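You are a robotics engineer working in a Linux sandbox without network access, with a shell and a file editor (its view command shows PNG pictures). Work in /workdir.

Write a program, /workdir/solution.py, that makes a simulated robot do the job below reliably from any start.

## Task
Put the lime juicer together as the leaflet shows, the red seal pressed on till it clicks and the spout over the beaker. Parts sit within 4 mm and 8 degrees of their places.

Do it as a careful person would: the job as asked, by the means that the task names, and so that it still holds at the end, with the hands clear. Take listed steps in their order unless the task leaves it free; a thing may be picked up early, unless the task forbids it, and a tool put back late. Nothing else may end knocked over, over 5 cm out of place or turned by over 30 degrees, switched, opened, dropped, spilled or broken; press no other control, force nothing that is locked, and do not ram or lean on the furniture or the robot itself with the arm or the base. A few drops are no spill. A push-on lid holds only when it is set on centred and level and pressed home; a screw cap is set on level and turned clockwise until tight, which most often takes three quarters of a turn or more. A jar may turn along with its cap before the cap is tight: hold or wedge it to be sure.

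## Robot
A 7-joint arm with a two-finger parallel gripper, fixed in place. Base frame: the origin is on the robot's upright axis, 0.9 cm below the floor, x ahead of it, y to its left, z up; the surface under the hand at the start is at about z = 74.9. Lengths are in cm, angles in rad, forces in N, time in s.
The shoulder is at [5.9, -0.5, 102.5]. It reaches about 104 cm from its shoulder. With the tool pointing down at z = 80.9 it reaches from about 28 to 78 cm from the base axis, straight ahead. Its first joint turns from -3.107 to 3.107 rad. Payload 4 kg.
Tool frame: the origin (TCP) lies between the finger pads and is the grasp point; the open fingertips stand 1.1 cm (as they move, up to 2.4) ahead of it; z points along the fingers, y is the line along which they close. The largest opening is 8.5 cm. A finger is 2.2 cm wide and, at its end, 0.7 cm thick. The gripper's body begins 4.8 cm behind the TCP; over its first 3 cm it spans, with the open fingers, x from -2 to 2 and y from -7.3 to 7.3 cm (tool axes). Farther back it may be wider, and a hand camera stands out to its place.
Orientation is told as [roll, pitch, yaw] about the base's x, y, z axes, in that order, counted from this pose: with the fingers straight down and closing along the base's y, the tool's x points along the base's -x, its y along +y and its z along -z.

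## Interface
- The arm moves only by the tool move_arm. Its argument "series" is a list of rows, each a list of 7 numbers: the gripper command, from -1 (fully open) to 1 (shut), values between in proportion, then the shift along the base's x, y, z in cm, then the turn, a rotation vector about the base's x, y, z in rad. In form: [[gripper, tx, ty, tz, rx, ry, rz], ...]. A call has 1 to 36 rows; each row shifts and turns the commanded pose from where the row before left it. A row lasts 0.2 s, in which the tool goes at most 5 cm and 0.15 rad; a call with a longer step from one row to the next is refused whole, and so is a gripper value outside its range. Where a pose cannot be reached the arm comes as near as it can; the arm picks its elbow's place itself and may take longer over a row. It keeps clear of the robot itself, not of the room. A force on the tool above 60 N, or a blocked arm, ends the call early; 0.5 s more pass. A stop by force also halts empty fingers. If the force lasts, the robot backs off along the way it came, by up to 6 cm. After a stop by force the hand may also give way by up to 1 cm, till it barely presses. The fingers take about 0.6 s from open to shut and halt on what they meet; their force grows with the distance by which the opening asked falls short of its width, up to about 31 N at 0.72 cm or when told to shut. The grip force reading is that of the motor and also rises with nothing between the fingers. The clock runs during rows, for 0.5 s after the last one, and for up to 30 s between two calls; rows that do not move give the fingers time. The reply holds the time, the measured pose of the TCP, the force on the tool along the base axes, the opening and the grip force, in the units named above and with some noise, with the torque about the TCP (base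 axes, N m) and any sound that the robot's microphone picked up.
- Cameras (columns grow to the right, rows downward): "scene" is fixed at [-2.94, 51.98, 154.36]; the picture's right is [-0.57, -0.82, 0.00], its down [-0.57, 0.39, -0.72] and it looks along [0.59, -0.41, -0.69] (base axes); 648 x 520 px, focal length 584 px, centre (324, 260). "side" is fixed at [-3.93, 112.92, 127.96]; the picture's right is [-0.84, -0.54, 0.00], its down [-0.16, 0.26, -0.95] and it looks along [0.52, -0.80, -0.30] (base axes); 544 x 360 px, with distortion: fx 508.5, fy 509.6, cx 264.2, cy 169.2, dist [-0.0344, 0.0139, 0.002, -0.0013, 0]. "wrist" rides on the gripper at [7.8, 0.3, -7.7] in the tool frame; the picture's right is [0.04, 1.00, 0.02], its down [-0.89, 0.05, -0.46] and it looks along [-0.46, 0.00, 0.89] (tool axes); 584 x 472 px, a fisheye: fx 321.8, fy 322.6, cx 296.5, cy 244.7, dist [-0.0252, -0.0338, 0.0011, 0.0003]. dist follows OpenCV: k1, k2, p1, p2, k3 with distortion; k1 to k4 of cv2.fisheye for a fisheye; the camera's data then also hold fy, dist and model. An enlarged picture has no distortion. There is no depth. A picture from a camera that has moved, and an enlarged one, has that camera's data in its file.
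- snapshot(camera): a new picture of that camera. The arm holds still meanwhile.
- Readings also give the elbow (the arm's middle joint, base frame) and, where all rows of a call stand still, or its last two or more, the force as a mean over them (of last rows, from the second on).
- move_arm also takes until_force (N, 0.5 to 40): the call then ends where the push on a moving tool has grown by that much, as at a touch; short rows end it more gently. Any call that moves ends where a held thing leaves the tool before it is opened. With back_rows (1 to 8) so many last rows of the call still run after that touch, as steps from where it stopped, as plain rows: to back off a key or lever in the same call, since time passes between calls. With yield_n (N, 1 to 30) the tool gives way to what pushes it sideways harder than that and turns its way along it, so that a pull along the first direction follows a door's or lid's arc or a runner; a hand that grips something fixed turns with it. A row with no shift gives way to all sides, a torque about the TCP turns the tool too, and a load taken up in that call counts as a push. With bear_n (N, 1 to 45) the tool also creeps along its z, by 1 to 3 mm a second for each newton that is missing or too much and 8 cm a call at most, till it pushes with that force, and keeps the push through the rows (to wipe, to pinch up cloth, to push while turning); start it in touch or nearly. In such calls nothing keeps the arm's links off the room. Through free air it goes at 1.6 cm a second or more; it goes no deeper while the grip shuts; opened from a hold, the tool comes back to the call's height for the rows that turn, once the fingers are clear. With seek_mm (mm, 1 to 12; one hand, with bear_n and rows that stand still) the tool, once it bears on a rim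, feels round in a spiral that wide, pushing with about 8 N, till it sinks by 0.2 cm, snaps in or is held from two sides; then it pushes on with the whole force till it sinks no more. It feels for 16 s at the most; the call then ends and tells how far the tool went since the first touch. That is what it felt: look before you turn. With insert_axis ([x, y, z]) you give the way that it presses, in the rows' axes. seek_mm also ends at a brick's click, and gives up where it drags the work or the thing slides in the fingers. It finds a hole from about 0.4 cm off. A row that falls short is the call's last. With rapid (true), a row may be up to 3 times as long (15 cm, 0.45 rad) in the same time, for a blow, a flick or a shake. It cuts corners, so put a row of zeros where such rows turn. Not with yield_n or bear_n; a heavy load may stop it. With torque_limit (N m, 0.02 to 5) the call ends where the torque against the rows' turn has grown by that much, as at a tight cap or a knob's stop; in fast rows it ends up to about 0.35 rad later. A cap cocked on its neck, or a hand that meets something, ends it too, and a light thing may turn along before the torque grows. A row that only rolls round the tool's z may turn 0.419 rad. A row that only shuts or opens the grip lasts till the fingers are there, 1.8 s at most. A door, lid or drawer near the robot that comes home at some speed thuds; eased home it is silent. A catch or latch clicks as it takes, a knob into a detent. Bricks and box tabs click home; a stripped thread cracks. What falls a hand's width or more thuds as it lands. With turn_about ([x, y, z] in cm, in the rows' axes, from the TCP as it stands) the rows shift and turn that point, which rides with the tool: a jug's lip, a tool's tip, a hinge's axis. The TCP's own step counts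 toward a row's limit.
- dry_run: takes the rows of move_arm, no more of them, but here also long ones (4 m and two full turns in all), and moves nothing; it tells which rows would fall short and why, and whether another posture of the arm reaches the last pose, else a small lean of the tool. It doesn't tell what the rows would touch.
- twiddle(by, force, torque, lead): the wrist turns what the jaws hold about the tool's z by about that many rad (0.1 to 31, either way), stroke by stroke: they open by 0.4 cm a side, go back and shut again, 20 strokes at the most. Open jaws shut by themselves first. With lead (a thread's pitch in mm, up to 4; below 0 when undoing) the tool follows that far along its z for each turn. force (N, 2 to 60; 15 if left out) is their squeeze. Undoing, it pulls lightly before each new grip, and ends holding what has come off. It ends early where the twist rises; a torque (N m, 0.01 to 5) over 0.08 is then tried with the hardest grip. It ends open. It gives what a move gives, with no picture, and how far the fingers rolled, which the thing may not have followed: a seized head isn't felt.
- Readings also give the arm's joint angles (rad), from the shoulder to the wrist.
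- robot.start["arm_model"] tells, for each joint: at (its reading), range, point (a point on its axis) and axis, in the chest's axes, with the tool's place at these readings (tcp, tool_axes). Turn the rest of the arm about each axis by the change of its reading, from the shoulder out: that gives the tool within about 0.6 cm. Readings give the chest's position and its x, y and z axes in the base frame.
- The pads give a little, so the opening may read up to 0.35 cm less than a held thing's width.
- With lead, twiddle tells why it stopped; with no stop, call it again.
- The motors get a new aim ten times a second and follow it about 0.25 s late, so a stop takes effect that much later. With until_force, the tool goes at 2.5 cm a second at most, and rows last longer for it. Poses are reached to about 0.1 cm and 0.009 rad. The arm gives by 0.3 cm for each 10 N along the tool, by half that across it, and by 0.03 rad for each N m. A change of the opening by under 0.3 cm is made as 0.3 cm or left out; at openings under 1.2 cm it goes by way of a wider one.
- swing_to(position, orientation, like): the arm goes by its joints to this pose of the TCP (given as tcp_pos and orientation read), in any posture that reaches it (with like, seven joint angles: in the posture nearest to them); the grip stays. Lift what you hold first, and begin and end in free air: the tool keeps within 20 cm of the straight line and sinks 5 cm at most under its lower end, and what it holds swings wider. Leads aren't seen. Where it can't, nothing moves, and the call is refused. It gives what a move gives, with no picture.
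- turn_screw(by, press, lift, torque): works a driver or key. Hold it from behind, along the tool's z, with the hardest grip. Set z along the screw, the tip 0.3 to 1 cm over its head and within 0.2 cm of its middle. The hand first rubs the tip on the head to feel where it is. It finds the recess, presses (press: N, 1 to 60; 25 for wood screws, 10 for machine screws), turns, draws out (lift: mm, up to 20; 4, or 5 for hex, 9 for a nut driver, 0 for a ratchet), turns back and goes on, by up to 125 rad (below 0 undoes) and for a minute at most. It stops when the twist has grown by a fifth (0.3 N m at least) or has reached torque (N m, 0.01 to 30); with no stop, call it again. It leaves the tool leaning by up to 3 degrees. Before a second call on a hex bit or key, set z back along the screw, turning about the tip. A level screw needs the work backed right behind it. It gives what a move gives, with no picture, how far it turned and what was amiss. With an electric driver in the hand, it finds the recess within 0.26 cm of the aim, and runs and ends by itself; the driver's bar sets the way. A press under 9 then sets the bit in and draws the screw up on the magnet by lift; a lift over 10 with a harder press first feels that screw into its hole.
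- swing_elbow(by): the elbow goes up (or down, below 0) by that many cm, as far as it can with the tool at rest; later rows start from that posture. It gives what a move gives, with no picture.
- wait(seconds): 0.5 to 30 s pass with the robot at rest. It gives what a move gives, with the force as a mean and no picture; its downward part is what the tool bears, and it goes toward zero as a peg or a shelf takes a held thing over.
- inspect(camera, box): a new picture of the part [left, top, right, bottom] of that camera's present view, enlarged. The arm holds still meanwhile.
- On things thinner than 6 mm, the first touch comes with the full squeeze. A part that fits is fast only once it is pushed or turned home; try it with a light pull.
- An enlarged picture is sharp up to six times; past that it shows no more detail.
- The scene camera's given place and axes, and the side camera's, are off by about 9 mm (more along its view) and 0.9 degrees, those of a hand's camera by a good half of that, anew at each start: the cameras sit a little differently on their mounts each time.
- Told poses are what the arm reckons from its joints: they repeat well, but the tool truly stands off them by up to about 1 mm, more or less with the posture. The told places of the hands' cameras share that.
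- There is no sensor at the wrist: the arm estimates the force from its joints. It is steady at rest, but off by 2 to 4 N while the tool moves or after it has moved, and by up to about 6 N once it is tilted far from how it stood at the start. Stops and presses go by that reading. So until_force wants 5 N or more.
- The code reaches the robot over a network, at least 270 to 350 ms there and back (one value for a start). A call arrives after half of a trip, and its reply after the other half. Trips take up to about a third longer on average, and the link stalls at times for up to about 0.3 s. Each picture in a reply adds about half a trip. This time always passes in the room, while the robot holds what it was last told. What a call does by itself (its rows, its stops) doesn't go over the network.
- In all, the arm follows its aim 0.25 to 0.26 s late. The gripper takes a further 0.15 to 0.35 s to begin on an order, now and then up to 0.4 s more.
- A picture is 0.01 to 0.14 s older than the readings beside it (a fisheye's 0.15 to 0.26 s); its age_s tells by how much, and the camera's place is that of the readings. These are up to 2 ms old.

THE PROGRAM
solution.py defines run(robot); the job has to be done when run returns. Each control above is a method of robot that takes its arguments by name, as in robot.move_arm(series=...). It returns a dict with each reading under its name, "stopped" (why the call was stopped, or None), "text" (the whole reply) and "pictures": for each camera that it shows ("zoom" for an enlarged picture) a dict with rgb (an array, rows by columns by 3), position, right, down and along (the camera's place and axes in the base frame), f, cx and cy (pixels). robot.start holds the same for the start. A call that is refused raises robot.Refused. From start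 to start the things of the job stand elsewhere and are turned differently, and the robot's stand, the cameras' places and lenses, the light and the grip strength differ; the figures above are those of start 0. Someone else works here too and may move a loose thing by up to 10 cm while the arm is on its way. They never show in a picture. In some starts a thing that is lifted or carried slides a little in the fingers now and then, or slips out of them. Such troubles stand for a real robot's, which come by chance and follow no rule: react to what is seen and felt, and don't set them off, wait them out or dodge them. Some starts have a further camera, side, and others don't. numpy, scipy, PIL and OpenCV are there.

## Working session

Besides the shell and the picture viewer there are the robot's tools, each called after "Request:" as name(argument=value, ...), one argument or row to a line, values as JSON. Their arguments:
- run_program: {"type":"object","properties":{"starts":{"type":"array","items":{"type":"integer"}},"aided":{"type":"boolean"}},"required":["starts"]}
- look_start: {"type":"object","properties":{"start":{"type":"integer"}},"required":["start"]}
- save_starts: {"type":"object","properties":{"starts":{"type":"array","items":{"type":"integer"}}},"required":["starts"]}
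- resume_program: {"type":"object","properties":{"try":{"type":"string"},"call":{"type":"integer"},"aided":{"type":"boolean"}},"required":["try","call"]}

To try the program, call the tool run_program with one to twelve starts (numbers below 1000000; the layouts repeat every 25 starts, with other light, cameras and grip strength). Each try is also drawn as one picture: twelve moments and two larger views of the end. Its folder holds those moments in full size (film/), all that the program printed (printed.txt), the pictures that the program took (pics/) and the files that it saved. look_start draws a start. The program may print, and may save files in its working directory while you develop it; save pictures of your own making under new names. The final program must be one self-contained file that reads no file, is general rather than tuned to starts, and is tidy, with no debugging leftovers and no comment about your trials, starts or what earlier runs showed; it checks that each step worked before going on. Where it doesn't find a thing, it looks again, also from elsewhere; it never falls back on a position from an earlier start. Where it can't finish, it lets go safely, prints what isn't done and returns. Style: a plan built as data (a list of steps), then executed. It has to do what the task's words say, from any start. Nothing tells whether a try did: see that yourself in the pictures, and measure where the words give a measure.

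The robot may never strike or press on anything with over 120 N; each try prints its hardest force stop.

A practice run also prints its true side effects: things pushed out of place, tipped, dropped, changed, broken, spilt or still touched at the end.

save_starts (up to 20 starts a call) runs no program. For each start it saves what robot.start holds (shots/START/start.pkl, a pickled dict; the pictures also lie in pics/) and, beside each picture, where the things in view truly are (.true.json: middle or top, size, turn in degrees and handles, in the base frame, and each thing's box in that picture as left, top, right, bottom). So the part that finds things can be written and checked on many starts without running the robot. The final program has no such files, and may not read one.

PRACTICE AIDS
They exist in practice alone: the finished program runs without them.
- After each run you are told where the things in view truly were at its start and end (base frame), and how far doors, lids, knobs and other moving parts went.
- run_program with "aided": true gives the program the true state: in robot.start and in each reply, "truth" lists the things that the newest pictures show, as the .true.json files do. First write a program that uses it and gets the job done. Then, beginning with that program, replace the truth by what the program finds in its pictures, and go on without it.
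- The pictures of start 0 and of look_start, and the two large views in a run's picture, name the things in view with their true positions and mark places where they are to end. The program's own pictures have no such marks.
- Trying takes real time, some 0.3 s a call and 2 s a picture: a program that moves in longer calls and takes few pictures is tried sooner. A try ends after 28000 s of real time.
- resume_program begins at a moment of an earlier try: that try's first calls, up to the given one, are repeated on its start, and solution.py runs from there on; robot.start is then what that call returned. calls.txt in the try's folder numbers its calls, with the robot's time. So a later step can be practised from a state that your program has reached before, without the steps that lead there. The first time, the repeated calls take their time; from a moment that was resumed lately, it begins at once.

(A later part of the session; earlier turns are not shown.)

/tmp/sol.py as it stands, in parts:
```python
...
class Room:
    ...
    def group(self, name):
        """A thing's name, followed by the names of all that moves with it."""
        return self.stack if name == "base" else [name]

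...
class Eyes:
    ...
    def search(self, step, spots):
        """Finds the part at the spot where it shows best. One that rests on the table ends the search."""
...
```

```bash
cd /workdir && cat dev/src/p5_plan.py dev/src/p3_search.py
```

```text
# ---------------------------------------------------------------- the plan

ON_SIDE, ON_HEAD = np.pi / 2, np.pi


@dataclass(frozen=True)
class Grip:
    """Where the fingers pinch a part, in the measures of its shape."""

    width: float         # of what lies between the pads
    low: float           # height of the fingertips
    high: float          # top of what is pinched
    offset: float = 0.0  # from the part's axis, if its wall is pinched
    cost: float = 0.0
    heading: float = np.pi / 2  # of the hand, if the pads have to lie on flats or ribs
    past: float = np.inf  # how far the pads may reach past the axis of a part that lies on its side
    soft: float = 0.0    # rubber is squeezed by just this much, so that it stays round


@dataclass(frozen=True)
class Step:
    """One picture of the leaflet: a part and its seat, in the measures of the base."""

    part: str
    onto: str
    seat: tuple          # where the part's foot ends up
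    depth: float         # how far above its seat the part first meets what guides it
    grips: tuple
    period: float = 0.0  # the turn after which it fits again; 0 if it fits any way round
    clicks: bool = False
    tilts: tuple = (0.75, 1.05)  # at which it may come to lie after a fall
    steady: float = 0.6          # the tilt from which it still falls back on its foot
    lying: float = ON_SIDE       # the tilt at which it lies still on its side
    hover: tuple = None  # where the part is carried to, if not to right above its seat


PLAN = [
    Step("beaker", "base", (10.2, 0, 1.0), 0.6, (Grip(5.6, 5.6, 8.5), Grip(5.6, 6.6, 8.5, cost=0.3)),
         tilts=(ON_SIDE, ON_HEAD), steady=0.25, hover=(13.7, 0, 8.5)),
    Step("seal", "base", (0, 0, 13.2), 3.4,
         (Grip(2.6, 0.15, 0.85, soft=0.27), Grip(2.6, -0.6, 0.85, cost=4.0, past=0.9, soft=0.27)),
         clicks=True, tilts=(0.9, ON_SIDE), steady=0.9),
    Step("bowl", "base", (0, 0, 12.0), 2.2, (Grip(3.7, 0.75, 2.6), Grip(0.3, 2.2, 4.2, offset=5.85, cost=2.0)),
         period=2 * np.pi),
    Step("sieve", "bowl", (0, 0, 14.55), 1.7, (Grip(0.25, 2.15, 3.1, offset=5.45),)),
    Step("coupling", "base", (0, 0, 14.1), 2.5,
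         (Grip(2.0, 1.3, 3.0), Grip(2.3, 0.4, 3.0, cost=4.0, heading=0.0, past=0.75)),
         period=np.pi / 3, tilts=(ON_SIDE, ON_HEAD), steady=0.25),
    Step("cone", "coupling", (0, 0, 15.3), 2.0, (Grip(5.5, 0.15, 1.1, heading=np.pi / 12),),
         period=np.pi / 6, tilts=(0.9, ON_SIDE, 2.25), steady=0.8, lying=2.25),
    Step("guard", "sieve", (0, 0, 16.5), 1.1, (Grip(0.3, 2.8, 4.9, offset=5.85),)),
    Step("lid", "guard", (0, 0, 20.85), 0.65, (Grip(2.6, 1.8, 3.4),)),
]


# ---------------------------------------------------------------- choosing a grasp

SPARES = (2.0, 1.2, 0.7)  # by how much the fingers may open wider than a part; the first is liked best


@dataclass
class Reach:
    """A way to have the hand on a part: which way round the part counts, and how wide the fingers open."""

    cost: float = np.inf
    turn: float = 0.0
    opening: float = FULL_OPENING


@dataclass
class Grasp:
    grip: Grip
    hold: np.ndarray  # the tool in the part's frame
    pick: Reach
    place: Reach
    cost: float


def hold_on(grip, scale, heading, lean, side):
    """The tool in the part's frame, with the pinched place in the middle of the pads' overlap."""
    tool = hand_pose((0, 0, 0), 0, lean)
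    tip = fingertip(grip.width * scale)
    pad = apply(tool, box_points([((-PAD_HALF_WIDTH, 0, tip - 3.7), (PAD_HALF_WIDTH, 0, tip))], 0.1))
    lift = grip.low * scale - pad[:, 2].min()
    ahead = max(pad[pad[:, 2] + lift <= grip.high * scale, 0].mean(), pad[:, 0].max() - grip.past * scale)
    return spin(heading) @ pose((-ahead, side * grip.offset * scale, lift)) @ tool


def best_reach(room, body, grip, hold, period, budget=np.inf, axis=None, extra_cost=0.0):
    """The easiest way round the axis (the body's own, if none is given) to have the hand on it, coming from above."""
    arm, others = room.arm, room.others(body.name)
    turns = np.arange(0, 2 * np.pi - 0.01, period or np.pi / 12)
    pivot = body.pose if axis is None else axis
    poses = np.array([pivot @ spin(turn) @ inverse(pivot) @ body.pose for turn in turns])
    tools = poses @ hold
    _, _, _, twists, _, rolls = np.transpose([arm.to_polar(tool) for tool in tools])
    beside_stack = np.hypot(*(body.middle - room.bodies["base"].middle)[:2]) < body.shape.radius + 11
    rise = max(room.skyline + 3 - body.position[2], 7) if beside_stack else 7
    costs = np.maximum(arm.strain(tools), arm.strain(raised(tools, rise))) + 0.1 * twists ** 2 + extra_cost
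    costs += np.where(abs(rolls) < 0.22, 20 * rolls ** 2, np.inf)
    way_down = UP * np.c_[[0, 1.5, 3, 5][:4 if tilt_of(body.pose) > 0.15 else 1]]
    best = Reach(budget)
    for k in np.argsort(costs):
        if costs[k] >= best.cost:
            break
        turned = body.at(poses[k])
        if room.clearance(arm.forearm(tools[k])) < 2 or (axis is not None and room.clearance(turned.points) < 0.6):
            continue
        shut = apply(tools[k], hand_points(round(grip.width * body.scale + 0.3, 1))[0])
        if room.clearance(shut, bodies=others) < 0.15:
            continue
        for spare in SPARES:
            opening = round(min(grip.width * body.scale + spare, FULL_OPENING), 1)
            points, wants = hand_points(opening)
            cloud = apply(tools[k], points)
            if (cloud[:, 2] - wants).min() < room.table + 0.05:
                continue
            free = room.clearance(cloud, wants, others)
            cost = costs[k] + 0.3 / spare + 0.3 / np.clip(free, 0.01, 1.2)
            if cost < best.cost and free > 0.2 and (turned.gap(cloud + way_down[:, None]) - wants).min() > 0.05:
                best = Reach(cost, turns[k], opening)
            if free > 1.2:
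                break
    return best if best.cost < budget else Reach()


def best_grasp(room, step, part, goal=None):
    """The easiest grasp that lifts the part and, if there is a goal, also sets it down there; or None."""
    headings = np.arange(24) * np.pi / 12 if part.name in NOSES else [0]
    tilt = tilt_of(part.pose) if goal is None else 0.0
    leans = [lean for lean in np.arange(-42, 42) * 0.075 if -0.32 - tilt < lean < 0.77 + tilt]
    options = [(grip.cost + 5 * lean ** 2 + abs(lean) + 20 * max(-0.5 - lean, 0), grip, heading, lean, side)
               for grip in step.grips for heading in grip.heading + np.array(headings) for lean in leans
               for side in ((1, -1) if grip.offset else (0,))]
    best = None
    for cost, grip, heading, lean, side in sorted(options, key=lambda option: option[0]):
        if part.name in NOSES:
            cost += 1.2 * max(abs(wrap(heading)) - 1.2, 0)  # the camera should see the spout
        budget = (best.cost if best else 200) - cost
        if budget < 0.4 or (goal is not None and grip.past < np.inf):
            continue
        hold = hold_on(grip, part.scale, heading, lean, side)
        pick = best_reach(room, part, grip, hold, step.period, budget)
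        if pick.cost < budget:
            place = Reach(0) if goal is None else best_reach(room, part.at(goal), grip, hold, step.period,
                                                             budget - pick.cost)
            if place.cost < np.inf:
                best = Grasp(grip, hold, pick, place, cost + pick.cost + place.cost)
    return best


def best_rest(room, step, grip):
    """The tool's pose and opening with which to leave the held part on the bare table.

    The part is stood on its foot if the hand can lean that far. Otherwise it is laid on its side,
    with its head toward the robot, from where the next grasp can stand it up.
    """
    arm = room.arm
    hand = hand_points(round(arm.opening, 1))[0]
    options = []
    for lean in np.arange(-0.75, 1.2, 0.05):
        tool = hand_pose((0, 0, 0), 0, lean)
        tilt = tilt_of(arm.load_at(tool).pose)
        if tilt < step.steady:
            options.append((tilt, tool, False))
        elif abs(tilt - step.lying) < 0.1:
            options.append((2 + abs(lean), tool, True))
    places = room.free_places(arm.load_at(arm.pose))[:120:6]
    for _, tool, lying in sorted(options, key=lambda option: option[0]):
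        part = arm.load_at(tool)
        foot = [*part.middle[:2], min(part.points[:, 2].min(), apply(tool, hand)[:, 2].min() - 0.12)]
        for place in places:
            resting = part.moved(pose(place - foot))
            head = np.arctan2(*resting.pose[1::-1, 2]) + np.arange(24) * np.pi / 12 - arm.bearing(place)
            reach = best_reach(room, resting, grip, inverse(arm.held.pose), 0.0, axis=pose(place),
                               extra_cost=lying * 3 * (abs(wrap(head)) - 2.1) ** 2)
            if reach.cost < np.inf:
                return pose(place) @ spin(reach.turn) @ pose(-np.array(foot)) @ tool, reach.opening
    raise Trouble(f"no place to put the {step.part} down")


def pushing_stroke(room, part, angle, length):
    """The first and last pose of the shut hand as it slides the part that way; None if it has no room."""
    way, across = circle(1, 0, np.array([angle, angle + np.pi / 2]))
    behind = part.middle + way * (((part.points - part.middle) @ way).min() - 2.4)
    points, wants = hand_points(0.0)
    for lean, aside, quarter in product((0, 0.25, -0.25, 0.5, 0.75), (0, 0.4, -0.4), (0, 2, 1, 3)):
        tip = behind + aside * part.shape.radius * across - 0.2 * (part.top - room.table) * UP
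        tool = hand_pose(tip + 0.8 * abs(lean) * UP, angle + quarter * np.pi / 2, lean) @ pose(-UP * fingertip(0))
        tools = np.array([pose(way * gone) @ tool for gone in np.linspace(0, length + 1.3, 8)])
        if room.arm.strain(tools).max() < 1.5 and part.gap(apply(tool, points)).min() > 0.1 and all(
                room.clearance(apply(own, points), wants, room.others(part.name)) > 0.25 for own in tools):
            return tools[0], tools[-1]
    return None


def best_push(room, step, part):
    """A stroke that slides a hemmed-in part to where it can be grasped, if possible so that it does not roll."""
    others = room.others(part.name)
    core = part.to_world(np.r_[part.shape.points, part.shape.points * [1, 1, 0] + UP * part.shape.height / 2])
    core += 0.3 * unit(part.middle - core)
    lengthwise = np.arctan2(*part.pose[1::-1, 2])
    for turn in sorted(np.arange(24) * np.pi / 12, key=lambda turn: abs(np.sin(turn))):
        for length in np.arange(1.5, 13, 1.5):
            shift = circle(length, 0, np.array([lengthwise + turn]))[0]
            stroke = pushing_stroke(room, part, lengthwise + turn, length)
            if (stroke is None or room.clearance(core + shift, bodies=others) == 0
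                    or room.inland(part.middle + shift) < min(room.inland(part.middle), 4)):
                break
            if best_grasp(room, step, part.moved(pose(shift * (1 - 1 / length)))):
                return stroke
    raise Trouble(f"the hand cannot get at the {part.name}")


# ---------------------------------------------------------------- finding things on the table

# What marks each thing from above: (cue, height, inner radius, outer radius).
MARKS = {
    "base": [("edge", 13.4, 6.0, 6.8), ("dark", 13.15, 0.4, 1.1), ("pale", 12, 2.5, 5.0)],
    "beaker": [("edge", 8.5, 2.5, 3.0), ("edge", 8.5, 2.5, 3.0), ("grey", 8.5, 0, 2.3), ("edge", 0.1, 2.55, 3.05)],
    "bowl": [("edge", 4.17, 5.6, 6.1), ("edge", 2.58, 1.4, 1.9), ("grey", 4.17, 2.5, 5.2)],
    "lid": [("edge", 0.9, 5.85, 6.35), ("dark", 3.4, 0, 1.0), ("pale", 1, 3.0, 5.6)],
    "sieve": [("edge", 2, 5.7, 6.2), ("edge", 0.2, 1.85, 2.35), ("dark", 2, 3.8, 5.6)],
    "guard": [("edge", 4.93, 5.6, 6.1), ("edge", 0.1, 5.6, 6.1), ("green", 2.5, 5.65, 6.05)],
    "cone": [("green", 1.5, 0, 2.3), ("green", 1.5, 1.5, 2.4), ("edge", 1.0, 2.6, 3.1)],
    "coupling": [("edge", 3.1, 0.35, 0.8), ("edge", 3.0, 0.85, 1.35), ("pale", 3.1, 0.65, 1.0), ("pale", 1.2, 0, 0.9)],
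    "seal": [("red", 0.7, 0.7, 1.2), ("red", 0.7, 0.7, 1.2), ("edge", 0.5, 1.1, 1.6)],
}
# The colour by which a part shows however it lies, and the radius of that patch.
PATCHES = {"beaker": ("grey", 3.0), "bowl": ("grey", 5.0), "lid": ("pale", 5.0), "sieve": ("dark", 5.5),
           "guard": ("green", 6.5), "cone": ("green", 2.2), "coupling": ("pale", 1.1), "seal": ("red", 1.1)}
# Where the base's tray and the bowl's spout stand out: (from radius, to radius, height).
NOSES = {"base": (7.8, 13.3, 0.8), "bowl": (6.6, 9.0, 0.9)}
GRID = 0.25
AREA = np.stack(np.meshgrid(np.arange(20, 108, 1.0), np.arange(-76, 60, 1.0), [0.0], indexing="ij"), -1)[:, :, 0]


def sample(image, pixels):
    return cv2.remap(image, pixels.astype(np.float32), None, cv2.INTER_LINEAR)


def finer(image):
    return cv2.resize(image.astype(np.float32), None, fx=1 / GRID, fy=1 / GRID)


def colour_cues(rgb, wood):
    """How red, green, dark, pale and grey each pixel is (0 to 1), judged against the table's colour."""
    own = np.log(rgb.astype(np.float32) + 8)
    red, green, blue = np.moveaxis(own - np.log(wood + 8, dtype=np.float32), -1, 0)
    cues = {"red": np.minimum(red - green, 2 * (red - blue) + 0.2) / 0.25 - 0.2,
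            "green": np.minimum((green - red) / 0.12 - 0.2, (own[..., 1] - own[..., 2]) / 0.2 - 1),
            "dark": -(red + green) / 0.7 - 0.3,
            "pale": np.minimum(blue / 0.2 - 0.3, green / 0.15 + 1.5),
            "grey": (blue - red) / 0.15 - 0.4}
    return {name: np.clip(cue, 0, 1) for name, cue in cues.items()}


def changes(before, now):
    """How much each pixel differs (0 to 1) from all pixels near it in an earlier picture."""
    before, now = (np.log(cv2.blur(rgb, (3, 3)).astype(np.float32) + 16) for rgb in (before, now))
    now -= np.median(now - before, (0, 1))
    near = np.ones((7, 7))
    return np.clip(np.maximum(now - cv2.dilate(before, near), cv2.erode(before, near) - now).max(2) / 0.08 - 0.5, 0, 1)


def ring_edges(image, kernel, angles):
    """How well the picture's edges run along the ring `kernel`, for each place of its centre."""
    dx, dy = (cv2.Sobel(image, cv2.CV_32F, *order, scale=1 / 8) for order in ((1, 0), (0, 1)))
    straight, skew = (dx ** 2 - dy ** 2).sum(2), (2 * dx * dy).sum(2)
    energy = np.hypot(straight, skew) + 6.0 ** 2
    return (cv2.filter2D(straight / energy, -1, kernel * np.cos(2 * angles))
            + cv2.filter2D(skew / energy, -1, kernel * np.sin(2 * angles)))


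def peaks(scores, places, apart, count):
    """The best scores whose places lie well apart, each with its place."""
    scores = scores.copy()
    for _ in range(count):
        best = np.unravel_index(scores.argmax(), scores.shape)
        yield scores[best], places[best]
        scores[np.linalg.norm(places - places[best], axis=-1) < apart] = -1


class Survey:
    """Wide pictures of the table, and the likeliest places of things in them."""

    def __init__(self, views, room):
        self.views, self.room, woods = views, room, []
        middle = AREA[20:62, 36:106].reshape(-1, 3) + UP * room.table
        for view in views:
            pixels = view.project(middle[view.shows(middle)])
            woods.append(np.median(sample(view.rgb, pixels[None]) if len(pixels) > 200 else view.rgb, (0, 1)))
        self.cues = [colour_cues(view.rgb, wood) for view, wood in zip(views, woods)]
        self.wood = np.median(woods, 0)

    def _chances(self, marks, others, slack):
        """For each place on the table, how well it shows the marks."""
        total = weight = 0
        for view, cues in zip(self.views, self.cues):
            score = shown = 0
            for cue, *sizes in marks:
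                height, inner, outer = np.multiply(sizes, self.room.scale)
                plane = AREA + UP * (self.room.table + height)
                pixels = finer(view.project(plane))
                x, y = np.meshgrid(*[np.arange(-(outer // GRID), outer // GRID + 1) * GRID] * 2)
                kernel = (np.hypot(x, y) >= inner) & (np.hypot(x, y) <= outer)
                kernel = kernel / kernel.sum()
                score += (ring_edges(sample(view.rgb, pixels), kernel, np.arctan2(y, x)) if cue == "edge"
                          else cv2.filter2D(sample(cues[cue], pixels), -1, kernel)) / len(marks)
                shown += cv2.filter2D(finer(view.shows(plane)), -1, kernel) / len(marks)
            shown = shown ** 3 * (1 - sample(view.cover(others), pixels))
            total += shown * cv2.dilate(score, np.ones([2 * round(slack / GRID) + 1] * 2))
            weight += shown
        return cv2.GaussianBlur(total / (weight + 0.35), (0, 0), slack / GRID)

    def _yaws(self, body):
        """The likeliest directions of a tray or spout."""
        if body.name not in NOSES:
            return np.arange(0, body.shape.repeat + 0.01, 0.36)
        inner, outer, height = NOSES[body.name]
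        angles = np.arange(0, 2 * np.pi, 0.04)
        points = body.to_world(np.array([circle(radius, height, angles) for radius in np.linspace(inner, outer, 5)]))
        shown = np.array([view.shows(points) * (1 - sample(view.cover([body], trunk=True), view.project(points)))
                          for view in self.views])
        grey = [sample(cues["grey"], view.project(points)) for view, cues in zip(self.views, self.cues)]
        scores = (((shown * grey).sum(0) + 0.05) / (shown.sum(0) + 0.1)).mean(0)
        scores = gaussian_filter1d(scores, 5 if body.name == "base" else 1.5, mode="wrap")
        return [np.arctan2(y, x) for _, (x, y, _) in peaks(scores, circle(1, 0, angles), 0.4, 3)]

    def find(self, name, others, spread, riders=()):
        """How sure it is that the thing stands on the table, and where. Its riders' poses are given in its frame."""
        layers = [(name, 0)] + [(rider.name, rider.position[2] / rider.scale)
                                for rider in riders if np.hypot(*rider.position[:2]) < 1]
        marks = [(cue, level + height, *radii) for layer, level in layers[-2:] for cue, height, *radii in MARKS[layer]]
        chances = self._chances(marks, others, max(spread[0], GRID))
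        places = finer(AREA) + UP * self.room.table
        best = (0.0, None)
        for chance, place in peaks(chances, places, 3.0, 4):
            if chance > max(0.25, best[0]):
                guess = Body(name, pose(place), self.room.scale)
                for matrix in [guess.pose @ spin(yaw) for yaw in self._yaws(guess)]:
                    fit = Fit(guess.at(matrix), self.views, spread, others, [rider.moved(matrix) for rider in riders])
                    best = max(best, ((chance + fit.match) / 2, fit.body), key=lambda pair: pair[0])
        return best

    def spots(self, name, others, earlier):
        """The likeliest points at which the part's colour has appeared since earlier pictures from the same places."""
        cue, radius = PATCHES[name]
        alike = [body for body in others if cue not in ("red", "green") or PATCHES.get(body.name, [""])[0] == cue]
        for view, cues, before in zip(self.views, self.cues, earlier):
            cues["new"] = cues[cue] * (0.25 + 0.75 * changes(before.rgb, view.rgb)) * (1 - 0.6 * view.cover(alike))
        places, chances = [], []
        for height in (1.2, 3.2, 5.5, (self.room.skyline - self.room.table) / self.room.scale - 1.5):
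            places.append(finer(AREA) + UP * (self.room.table + height * self.room.scale))
            patch, rim = (self._chances([("new", height, *radii)], [], GRID)
                          for radii in ((0, radius), (1.6 * radius, 2 * radius)))
            chances.append(patch - rim)
        return [place for chance, place in peaks(np.array(chances), np.array(places), radius + 5, 3) if chance > 0.04]

    def find_leaflet(self):
        """The leaflet is the large pale card at the table's far side."""
        card = SHAPES["leaflet"].solids[0]
        rim = [(side, rise, side * 0.08, 0) for side in (1, -1) for rise in (0.1, 0.3, 0.5)]
        rim += [(side, 0, 0, -0.05) for side in np.linspace(-0.9, 0.9, 7)]
        inside, outside = ((np.array(rim)[:, :2] + way * np.array(rim)[:, 2:]) @ [card.across, card.slope]
                           for way in (-1, 1))
        x, y, yaw = (grid.ravel() for grid in np.mgrid[58:104:1.0, -40:60:2.0, -0.42:0.43:0.06])
        places = np.c_[x, y, np.full(len(x), self.room.table)]
        turns = Rotation.from_rotvec(yaw[:, None] * UP).as_matrix()
        total = weight = 0
        for view, cues in zip(self.views, self.cues):
            pixels = [view.project(points @ turns.transpose(0, 2, 1) + places[:, None]).astype(int)
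                      for points in (inside, outside)]
            shown = view.frames(pixels[0]) & view.frames(pixels[1])
            pale = [cues["pale"][spots[..., 1] * shown, spots[..., 0] * shown] for spots in pixels]
            total, weight = total + pale[0] - pale[1], weight + shown
        scores = (total / (weight + 0.7)).mean(1)
        best = scores.argmax()
        guess = Body("leaflet", pose(places[best], UP * yaw[best]), 1.0)
        return Fit(guess, self.views, doubt(shift=0.8, yaw=0.04, size=0.03)).body


def has_its_colour(part, view, wood):
    mask = view.cover([part])
    return (mask * colour_cues(view.rgb, wood)[PATCHES[part.name][0]]).sum() >= 0.12 * mask.sum()


def fit_any_way(part, tilts, views, others):
    """The best fit of a part whose middle is about known, and which may lie at any of the tilts in any direction."""
    centred = pose(-UP * part.height / 2)
    guesses = [part.at(pose(part.middle, UP * direction) @ pose(turn=(0, tilt, 0)) @ centred) for tilt in tilts
               for direction in np.linspace(0, 2 * np.pi, int(15 * np.sin(tilt)) + 1, endpoint=False)]
    slack = 0.5 + part.shape.radius / 8
    fits = sorted((Fit(guess, views, doubt(slack, slack, 0.15, 0.15), others) for guess in guesses),
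                  key=lambda fit: -fit.evidence)
    guesses = [fit.body.at(fit.body.pose @ spin(turn))
               for fit in fits[:3] for turn in np.arange(0, part.shape.repeat + 0.01, 0.36)]
    fits = [Fit(guess, views, doubt(0.2, 0.2, 0.06, 0.15), others) for guess in guesses]
    return max(fits, key=lambda fit: fit.evidence)
```

Request:
run_program(
  starts=[129,130,131,132],
  aided=true,
)

```text
start 129: the program ran to its end; ended at 1375 s after 588 calls; force stops 0; side effects: none; picture: runs/022_start129/film.png
truly, at the start (base frame, cm): juicer base middle [64.9, -19.3, 82.7], turned -90.0 degrees; juice beaker middle [46.3, -19.1, 78.7], turned -113.0 degrees; juice bowl middle [68.6, -47.7, 76.5], turned 65.0 degrees; pulp sieve middle [48.6, -41.0, 76.0], turned 172.0 degrees; drive coupling middle [51.5, -23.8, 76.0], turned -39.0 degrees; reamer cone middle [80.4, -29.7, 76.7], turned 85.0 degrees; splash guard middle [71.6, 3.6, 76.9], turned 7.0 degrees; juicer lid middle [64.2, 26.0, 76.2], turned 115.0 degrees; shaft seal middle [55.5, -0.2, 74.9], turned 85.0 degrees
truly, at the end (base frame, cm): juicer base middle [64.9, -19.3, 82.7], turned -90.0 degrees; juice beaker middle [64.9, -25.9, 79.7], turned 135.0 degrees; juice bowl middle [64.9, -17.4, 88.5], turned -89.0 degrees; pulp sieve middle [64.8, -15.5, 90.6], turned -145.0 degrees; drive coupling middle [64.9, -15.7, 90.1], turned 30.0 degrees; reamer cone middle [96.9, -72.8, 76.7], turned 61.0 degrees; splash guard middle [71.6, 3.6, 76.9], turned 7.0 degrees; juicer lid middle [64.2, 26.0, 76.2], turned 115.0 degrees; shaft seal middle [64.9, -15.7, 88.1], turned 63.0 degrees
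beaker: the beaker has slipped out of the fingers
seal: the seal has slipped out of the fingers
bowl: the bowl has slipped out of the fingers
sieve: the sieve has slipped out of the fingers
sieve: the sieve has slipped out of the fingers
coupling: the coupling has slipped out of the fingers
cone: the cone has slipped out of the fingers
cone: the hand cannot get at the cone
cone: the hand cannot get at the cone
cone: the hand cannot get at the cone
cone: the hand cannot get at the cone
cone: the hand cannot get at the cone
cone: the hand cannot get at the cone
cone: the hand cannot get at the cone
Not done: cone, guard, lid

start 130: the program ran to its end; ended at 1294 s after 589 calls; force stops 0; side effects: none; picture: runs/022_start130/film.png
truly, at the start (base frame, cm): juicer base middle [68.1, -17.4, 81.7], turned -58.0 degrees; juice beaker middle [39.6, -25.1, 77.8], turned -95.0 degrees; juice bowl middle [67.1, -39.2, 75.8], turned 47.0 degrees; pulp sieve middle [68.0, 5.6, 75.2], turned -177.0 degrees; drive coupling middle [48.1, -19.1, 75.3], turned -78.0 degrees; reamer cone middle [38.3, -13.7, 75.9], turned 95.0 degrees; splash guard middle [43.1, -35.5, 76.1], turned 66.0 degrees; juicer lid middle [50.6, 12.1, 75.4], turned 169.0 degrees; shaft seal middle [58.3, -0.5, 74.2], turned -44.0 degrees
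truly, at the end (base frame, cm): juicer base middle [68.2, -17.4, 81.7], turned -58.0 degrees; juice beaker middle [80.6, -16.6, 76.4], turned -9.0 degrees; juice bowl middle [67.2, -15.9, 87.2], turned -58.0 degrees; pulp sieve middle [66.3, -14.5, 89.1], turned 156.0 degrees; drive coupling middle [66.3, -14.5, 88.7], turned -58.0 degrees; reamer cone middle [66.4, -14.5, 90.5], turned 122.0 degrees; splash guard middle [66.4, -14.5, 91.8], turned 82.0 degrees; juicer lid middle [66.3, -14.5, 95.2], turned 158.0 degrees; shaft seal middle [66.3, -14.5, 86.8], turned -57.0 degrees
beaker: the beaker has slipped out of the fingers
seal: the seal has slipped out of the fingers
bowl: the bowl has slipped out of the fingers
sieve: the sieve has slipped out of the fingers
coupling: the coupling has slipped out of the fingers
cone: the cone has slipped out of the fingers
guard: the guard has slipped out of the fingers
lid: the lid has slipped out of the fingers
The juicer is put together.

start 131: the program ran to its end; ended at 1373 s after 407 calls; force stops 0; side effects: none; picture: runs/022_start131/film.png
truly, at the start (base frame, cm): juicer base middle [64.7, -8.4, 81.1], turned -92.0 degrees; juice beaker middle [45.9, -13.9, 77.2], turned 0.0 degrees; juice bowl middle [61.6, 40.3, 75.1], turned 36.0 degrees; pulp sieve middle [41.5, 31.5, 74.6], turned 148.0 degrees; drive coupling middle [46.2, 7.6, 74.6], turned 70.0 degrees; reamer cone middle [55.4, 10.9, 75.2], turned -113.0 degrees; splash guard middle [82.4, -29.2, 75.5], turned -120.0 degrees; juicer lid middle [52.9, -29.8, 74.8], turned 96.0 degrees; shaft seal middle [48.5, -1.4, 73.5], turned -176.0 degrees
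truly, at the end (base frame, cm): 
beaker: the beaker has slipped out of the fingers
seal: the seal has slipped out of the fingers
bowl: the bowl has slipped out of the fingers
bowl: the bowl is not found
bowl: the bowl is not found
bowl: the bowl is not where it was
bowl: the bowl is not found
bowl: the bowl is not found
bowl: the hand cannot get at the bowl
bowl: the bowl is not found
Not done: bowl, sieve, coupling, cone, guard, lid

start 132: the program ran to its end; ended at 1987 s after 815 calls; force stops 0; side effects: juicer sieve was dropped, not set down; juicer lid was dropped, not set down; juicer reamer was dropped, not set down; picture: runs/022_start132/film.png
truly, at the start (base frame, cm): juicer base middle [61.0, -2.8, 83.3], turned -107.0 degrees; juice beaker middle [35.4, 2.7, 79.2], turned -141.0 degrees; juice bowl middle [60.7, 17.4, 77.1], turned -81.0 degrees; pulp sieve middle [62.7, -36.4, 76.5], turned 159.0 degrees; drive coupling middle [33.6, -27.0, 76.6], turned -104.0 degrees; reamer cone middle [35.6, -12.1, 77.2], turned -130.0 degrees; splash guard middle [40.0, 21.9, 77.5], turned -47.0 degrees; juicer lid middle [37.2, -44.0, 76.7], turned -86.0 degrees; shaft seal middle [48.5, -1.0, 75.4], turned 42.0 degrees
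truly, at the end (base frame, cm): juicer base middle [61.0, -2.8, 83.3], turned -107.0 degrees; juice beaker middle [59.1, -9.0, 80.2], turned 23.0 degrees; juice bowl middle [61.5, -0.9, 89.1], turned -108.0 degrees; pulp sieve middle [62.2, 0.8, 91.1], turned -166.0 degrees; drive coupling middle [62.2, 0.7, 90.7], turned 12.0 degrees; reamer cone middle [62.2, 0.7, 92.6], turned -108.0 degrees; splash guard middle [62.2, 0.8, 94.0], turned -64.0 degrees; juicer lid middle [53.8, -31.4, 76.7], turned -86.0 degrees; shaft seal middle [62.1, 0.6, 88.7], turned -4.0 degrees
beaker: the beaker has slipped out of the fingers
seal: the seal has slipped out of the fingers
bowl: the bowl has slipped out of the fingers
sieve: the sieve has slipped out of the fingers
coupling: the coupling has slipped out of the fingers
cone: the cone has slipped out of the fingers
guard: the guard has slipped out of the fingers
lid: the lid has slipped out of the fingers
lid: the fingers missed the lid
lid: the fingers missed the lid
lid: the fingers missed the lid
lid: the fingers missed the lid
lid: the fingers missed the lid
lid: the fingers missed the lid
lid: the fingers missed the lid
Not done: lid
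```

```bash
cd /workdir; cat hs.sh lg.sh show.py; cat dev/trace.py; cat dev/harness.py
```

```text
#!/bin/bash
for d in /workdir/runs/$1*; do echo "== $(basename $d) $(grep '^END' $d/debug.txt)"; grep "^DROP\|TROUBLE\|Error\|>> spots\|>> fit_any\|>> examine\|>> best_rest\|examine views\|examine<" $d/debug.txt | grep -v "slipped out\|examine None" | sed 's/  */ /g; s/>> //; s/fit_any_way views/faw/; s/from \[[^]]*\]//; s/middle //; s/ d \[.*//; s/<[a-z_<>]*//' | cut -c1-130 | head -${N:-60}; done
#!/bin/bash
# usage: lg.sh run from-pattern [to-pattern]
sed -n "/$2/,${3:+/}${3:-\$}${3:+/}p" /workdir/runs/$1*/debug.txt | sed 's/stopped in row \([0-9]*\): the force on the tool changed by as much.*tool got/TOUCH \1/; s/until_force/uf/; s/  */ /g; s/\[ /[/g; s/ move_//' | grep -v '^ File\|~~~\|^ r = f' | cut -c1-${W:-190}
import sys; sys.path.insert(0,'/workdir/dev')
from tools import *
idx=[int(a) for a in sys.argv[2:] if a.isdigit()]
show(sys.argv[1],idx,cols=min(len(idx),3 if len(idx)<7 else 4),size=None if len(idx)<4 else 440,plain='p' in sys.argv)
import traceback
def _d(a, b):
    w = np.degrees(turn_between(a, b))
    return '%s rot %s' % ((b - a)[:3, 3], w.round(1))
def _vs_truth(b):
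    if b.name not in TRUTH or b.name == 'leaflet': return ''
    t = tbody(b.name, 1); r = b.shape.repeat
    return ' | vs truth %s' % (b.position - t.position) + (' yaw %.1f' % np.degrees(wrap(yaw_of(b.pose) - yaw_of(t.pose), r)) if r else '')
_fit = Fit.__init__
def fit_init(self, guess, views, *a, **k):
    _fit(self, guess, views, *a, **k)
    f = sys._getframe(1); names = []
    while f and len(names) < 3: names.append(f.f_code.co_name); f = f.f_back
    if 'find' in names or 'find_turn' in names or 'fit_any_way' in names: return
    dbg('FIT', guess.name, '<'.join(n for n in names if n not in ('fit', 'w')), 'views', [v.index for v in views], 'm %.2f/%.2f n %d' % (self.match, self.worst, self.seen), 'd', _d(guess.pose, self.body.pose), _vs_truth(self.body))
    for v in views: LOG[v.index].setdefault('fits', []).append((guess.name, self.body.pose, self.body.scale, guess.pose))
Fit.__init__ = fit_init
def traced(owner, name, show=None):
    f = getattr(owner, name) if owner else globals()[name]
    def w(*a, **k):
        if not show: dbg('>>', name, *[getattr(x, 'part', '') for x in a[1:2]], 'cpu %.0f' % time.process_time())
        r = f(*a, **k)
        if show: dbg('>>', name, show(a, r))
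        return r
    if owner: setattr(owner, name, w)
    else: globals()[name] = w
for _n in ('carry_out', 'pick', 'insert', 'release', 'press', 'check_seat', 'fetch', 'recover', 'put_down', 'push_free', 'give_up', 'review'):
    if hasattr(Job, _n): traced(Job, _n)
traced(Eyes, 'survey')
def _tt(b): t = TRUTH[b.name]; return 'middle %s tilt %.0f | truth %s tilt %d' % (b.middle, np.degrees(tilt_of(b.pose)), t['centre'], t['tilt'])
def _faw(a, r):
    for v in a[2]: LOG[v.index].setdefault('fits', []).append((r.body.name, r.body.pose, r.body.scale, a[0].pose))
    LOG[a[2][0].index]['hunt'] = [(b.name, b.pose, b.scale) for b in [a[0], *a[3]]]
    return 'views %s from %s m %.2f/%.2f %s' % ([v.index for v in a[2]], a[0].middle, r.match, r.worst, _tt(r.body))
traced(None, 'fit_any_way', _faw)
traced(Eyes, 'examine', lambda a, r: r[1] and _tt(r[1]))
traced(Survey, 'spots', lambda a, r: [(q - TRUTH[a[1]]['centre']).round(1).tolist() for q in r])
traced(None, 'best_rest', lambda a, r: 'tool %s %s tilt %.2f' % (r[0][:3, 3], hand_angles(r[0]), tilt_of(a[0].arm.load_at(r[0]).pose)))
traced(Eyes, 'find_turn', lambda a, r: _vs_truth(r))
traced(Job, 'lower', lambda a, r: r)
traced(Survey, 'find', lambda a, r: '%s %.2f %s' % (a[1], r[0], r[1] and (str(r[1].position) + _vs_truth(r[1]))))
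traced(None, 'best_grasp', lambda a, g: g and 'cost %.2f %s lean %.2f pick %s place %s' % (g.cost, g.grip, hand_angles(g.hold)[1], np.array([*vars(g.pick).values()]), np.array([*vars(g.place).values()])))
def _tinit(self, *a):
    Exception.__init__(self, *a); dbg('!! TROUBLE', *a)
Trouble.__init__ = _tinit
_run = run
def run(robot):
    spy = Spy(robot)
    try: _run(spy)
    except Exception:
        dbg(traceback.format_exc()); print(traceback.format_exc()[-400:])
    save(truth=dict(TRUTH)); dbg('END cpu %.0f' % time.process_time())
    for t in TRUTH.values(): dbg('T', t)
    b = tbody('base') if 'base' in TRUTH else None
    if b:
        out = []
        for st in PLAN:
            if st.part not in TRUTH: continue
            p = tbody(st.part); d = p.position - b.to_world(np.array(st.seat)); tw = np.degrees(wrap(yaw_of(p.pose) - yaw_of(b.pose), max(st.period, np.pi / 3))) if st.period else 0
            out.append('%s %.2f/%+.2f/%d/%d' % (st.part[:4], np.hypot(*d[:2]), d[2], TRUTH[st.part]['tilt'], tw))
        dbg('RESULT', ' '.join(out))


# ---- dev harness
import sys, pickle, time, os
sys.path.insert(0, '/workdir/dev')
from basic import axes
np.set_printoptions(precision=2, suppress=True, linewidth=220)
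LOG = []; TRUTH = {}
_dbg = open('debug.txt', 'w')
def dbg(*a): print(*a, file=_dbg, flush=True)
class Spy:
    def __init__(s, r):
        s.r = r; s.start = r.start; s.Refused = r.Refused; s.last = r.start; s.n = 0
        for t in r.start.get('truth') or []: TRUTH[t['name'].split()[-1]] = t
    def __getattr__(s, name):
        def call(**k):
            s.n += 1
            try: r = getattr(s.r, name)(**k)
            except s.Refused as e: dbg('   REFUSED', name, e); raise
            for t in r.get('truth') or []: TRUTH[t['name'].split()[-1]] = t
            if 'tcp_pos' in r:
                s.last = r
                extra = [l for l in r['text'].split('\n') if l.split(':')[0] not in ('clock', 'tcp_pos', 'orientation', 'contact_force', 'mean force', 'wrist_torque', 'grip_width', 'grasp_force', 'joint angles', 'elbow', 'chest position', 'chest axes', 'stops so far', "joints allow a turn about the tool's z of")]
                dbg('   #%d' % s.n, name[:5], len(k.get('series', [])), {a: b for a, b in k.items() if a not in ('series', 'position', 'orientation', 'like')} or '', 't', r['clock'], np.array(r['tcp_pos']), 'F', np.round(r.get('mean force', r['contact_force']), 1), 'w', r['grip_width'], r['grasp_force'], 'q3', r['joint angles'][2], *extra)
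            return r
        return call
_look = Arm.look
def look(self, points=None):
    v = _look(self, points)
    f = sys._getframe(1)
    v.index = len(LOG)
    LOG.append(dict(tag=f.f_code.co_name, jpg=cv2.imencode('.png', v.rgb)[1], state={k: (x and (x.name, x.pose, x.scale)) if k == 'held' else x for k, x in v.__dict__.items() if k not in ('rgb', 'mount')}, mount=self.mount.copy(), truth=dict(TRUTH)))
    return v
Arm.look = look
def save(**extra): pickle.dump(dict(views=LOG, **extra), open('log.pkl', 'wb'))
def tbody(n, s=None):
    t = axes([TRUTH[n]])[n]
    return Body(n, pose([*t['c'][:2], t['z0']], UP * t['yaw']), s or TRUTH['base']['size'][0] / 20.8)
```

View /workdir/runs/022_start131/film.png

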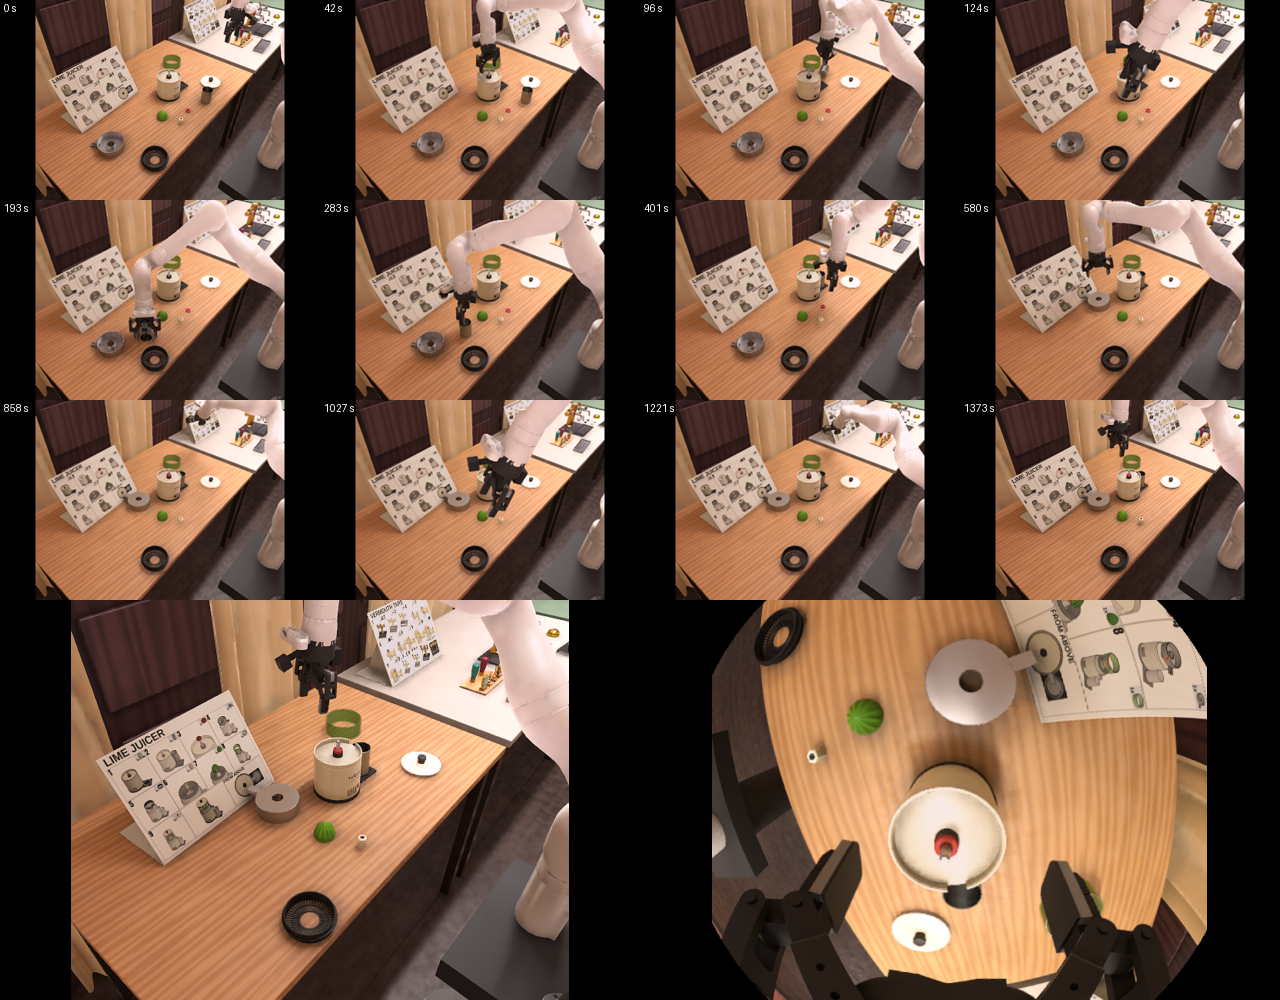

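```bash
cd /workdir && cat > dev/slipstat.py <<'E'
import re,glob,sys
for d in sorted(sum([glob.glob('/workdir/runs/%s*/debug.txt'%r) for r in sys.argv[1:]],[])):
    L=open(d).read().split('\n')
    for i,l in enumerate(L):
        if 'TROUBLE' in l and 'slipped' in l and not any(x.startswith('DROP') for x in L[i-3:i]):
            m=re.search(r't ([\d.]+) (\[.*?\])',L[i-1])
            out=next((x for x in L[i:i+400] if '| truth' in x),'')
            tab=next((x for x in L if x.startswith('>> find base')),'')
            z=re.findall(r'[-\d.]+',tab)
            print(d.split('/')[3][:3],d.split('start')[1][:3],l.split()[3],m.group(1),re.sub(' +',' ',m.group(2)),'->',re.sub(' +',' ',out.partition('| truth')[2]))
E
python dev/slipstat.py 016 017 018 019 020 022; ls runs | sed 's/_.*//' | uniq -c | tail -8
```

```text
016 103 bowl 226.6 [ 84.68 -31.18 88.95] -> 
016 103 bowl 288.9 [ 73.13 -31.59 98.09] -> 
018 111 seal 388.5 [56.91 5.71 90.12] ->  [56.9, 5.7, 87.4] tilt 0
019 105 seal 183.9 [58.29 -0.53 94.58] ->  [43.7, -1.0, 75.0] tilt 90
019 111 guard 434.4 [ 31.96 -34.35 88.31] ->  [36.4, -32.0, 76.1] tilt 0
019 111 lid 554.9 [38.03 42.61 79.46] ->  [38.4, 42.4, 75.3] tilt 0
019 114 lid 549.0 [51.55 24.13 81.68] ->  [51.1, 24.3, 76.1] tilt 0
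019 114 lid 662.1 [51.6 24.13 80.43] ->  [51.1, 23.8, 76.1] tilt 0
019 114 lid 772.4 [51.55 24.03 89.07] -> 
019 117 bowl 256.0 [62.81 35.35 95.37] ->  [63.1, 37.3, 76.2] tilt 0
019 117 sieve 393.0 [46.84 25.05 80.41] ->  [44.7, 29.7, 75.7] tilt 0
020 113 beaker 90.4 [71.95 -7.41 93.96] ->  [73.5, -17.5, 77.4] tilt 90
020 113 beaker 200.0 [ 73.75 -19.57 85.3 ] ->  [67.6, -26.5, 77.4] tilt 90
020 114 bowl 263.9 [56.29 13.79 83.23] ->  [57.2, 12.9, 76.5] tilt 0
020 114 sieve 415.0 [ 77.91 -31.18 98.06] ->  [69.5, -37.9, 75.9] tilt 0
020 114 guard 655.9 [ 63.71 -20.56 101.72] ->  [72.1, -39.3, 76.8] tilt 180
020 114 lid 776.5 [ 67.33 10.97 102.38] ->  [66.8, 16.8, 76.1] tilt 0
020 114 lid 843.4 [66.26 16.81 99.67] ->  [65.6, 16.3, 76.1] tilt 0
020 117 bowl 258.2 [62.83 35.36 90.33] ->  [64.3, 36.6, 76.2] tilt 0
020 125 sieve 274.2 [ 49.91 -44.19 89.82] ->  [54.0, -40.7, 76.4] tilt 0
020 125 sieve 348.3 [ 50.17 -44.52 89.65] ->  [53.6, -41.9, 76.4] tilt 0
020 127 seal 153.1 [ 63.44 -18.51 94.63] ->  [72.3, -26.2, 73.5] tilt 180
020 128 sieve 351.6 [67.56 5.93 96.94] ->  [75.5, 2.7, 75.7] tilt 6
022 129 sieve 770.7 [ 44.48 -45.65 92.83] ->  [43.7, -47.2, 76.0] tilt 0
      4 015
     10 016
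      6 017
      4 018
     12 019
     12 020
      6 021
      4 022
```

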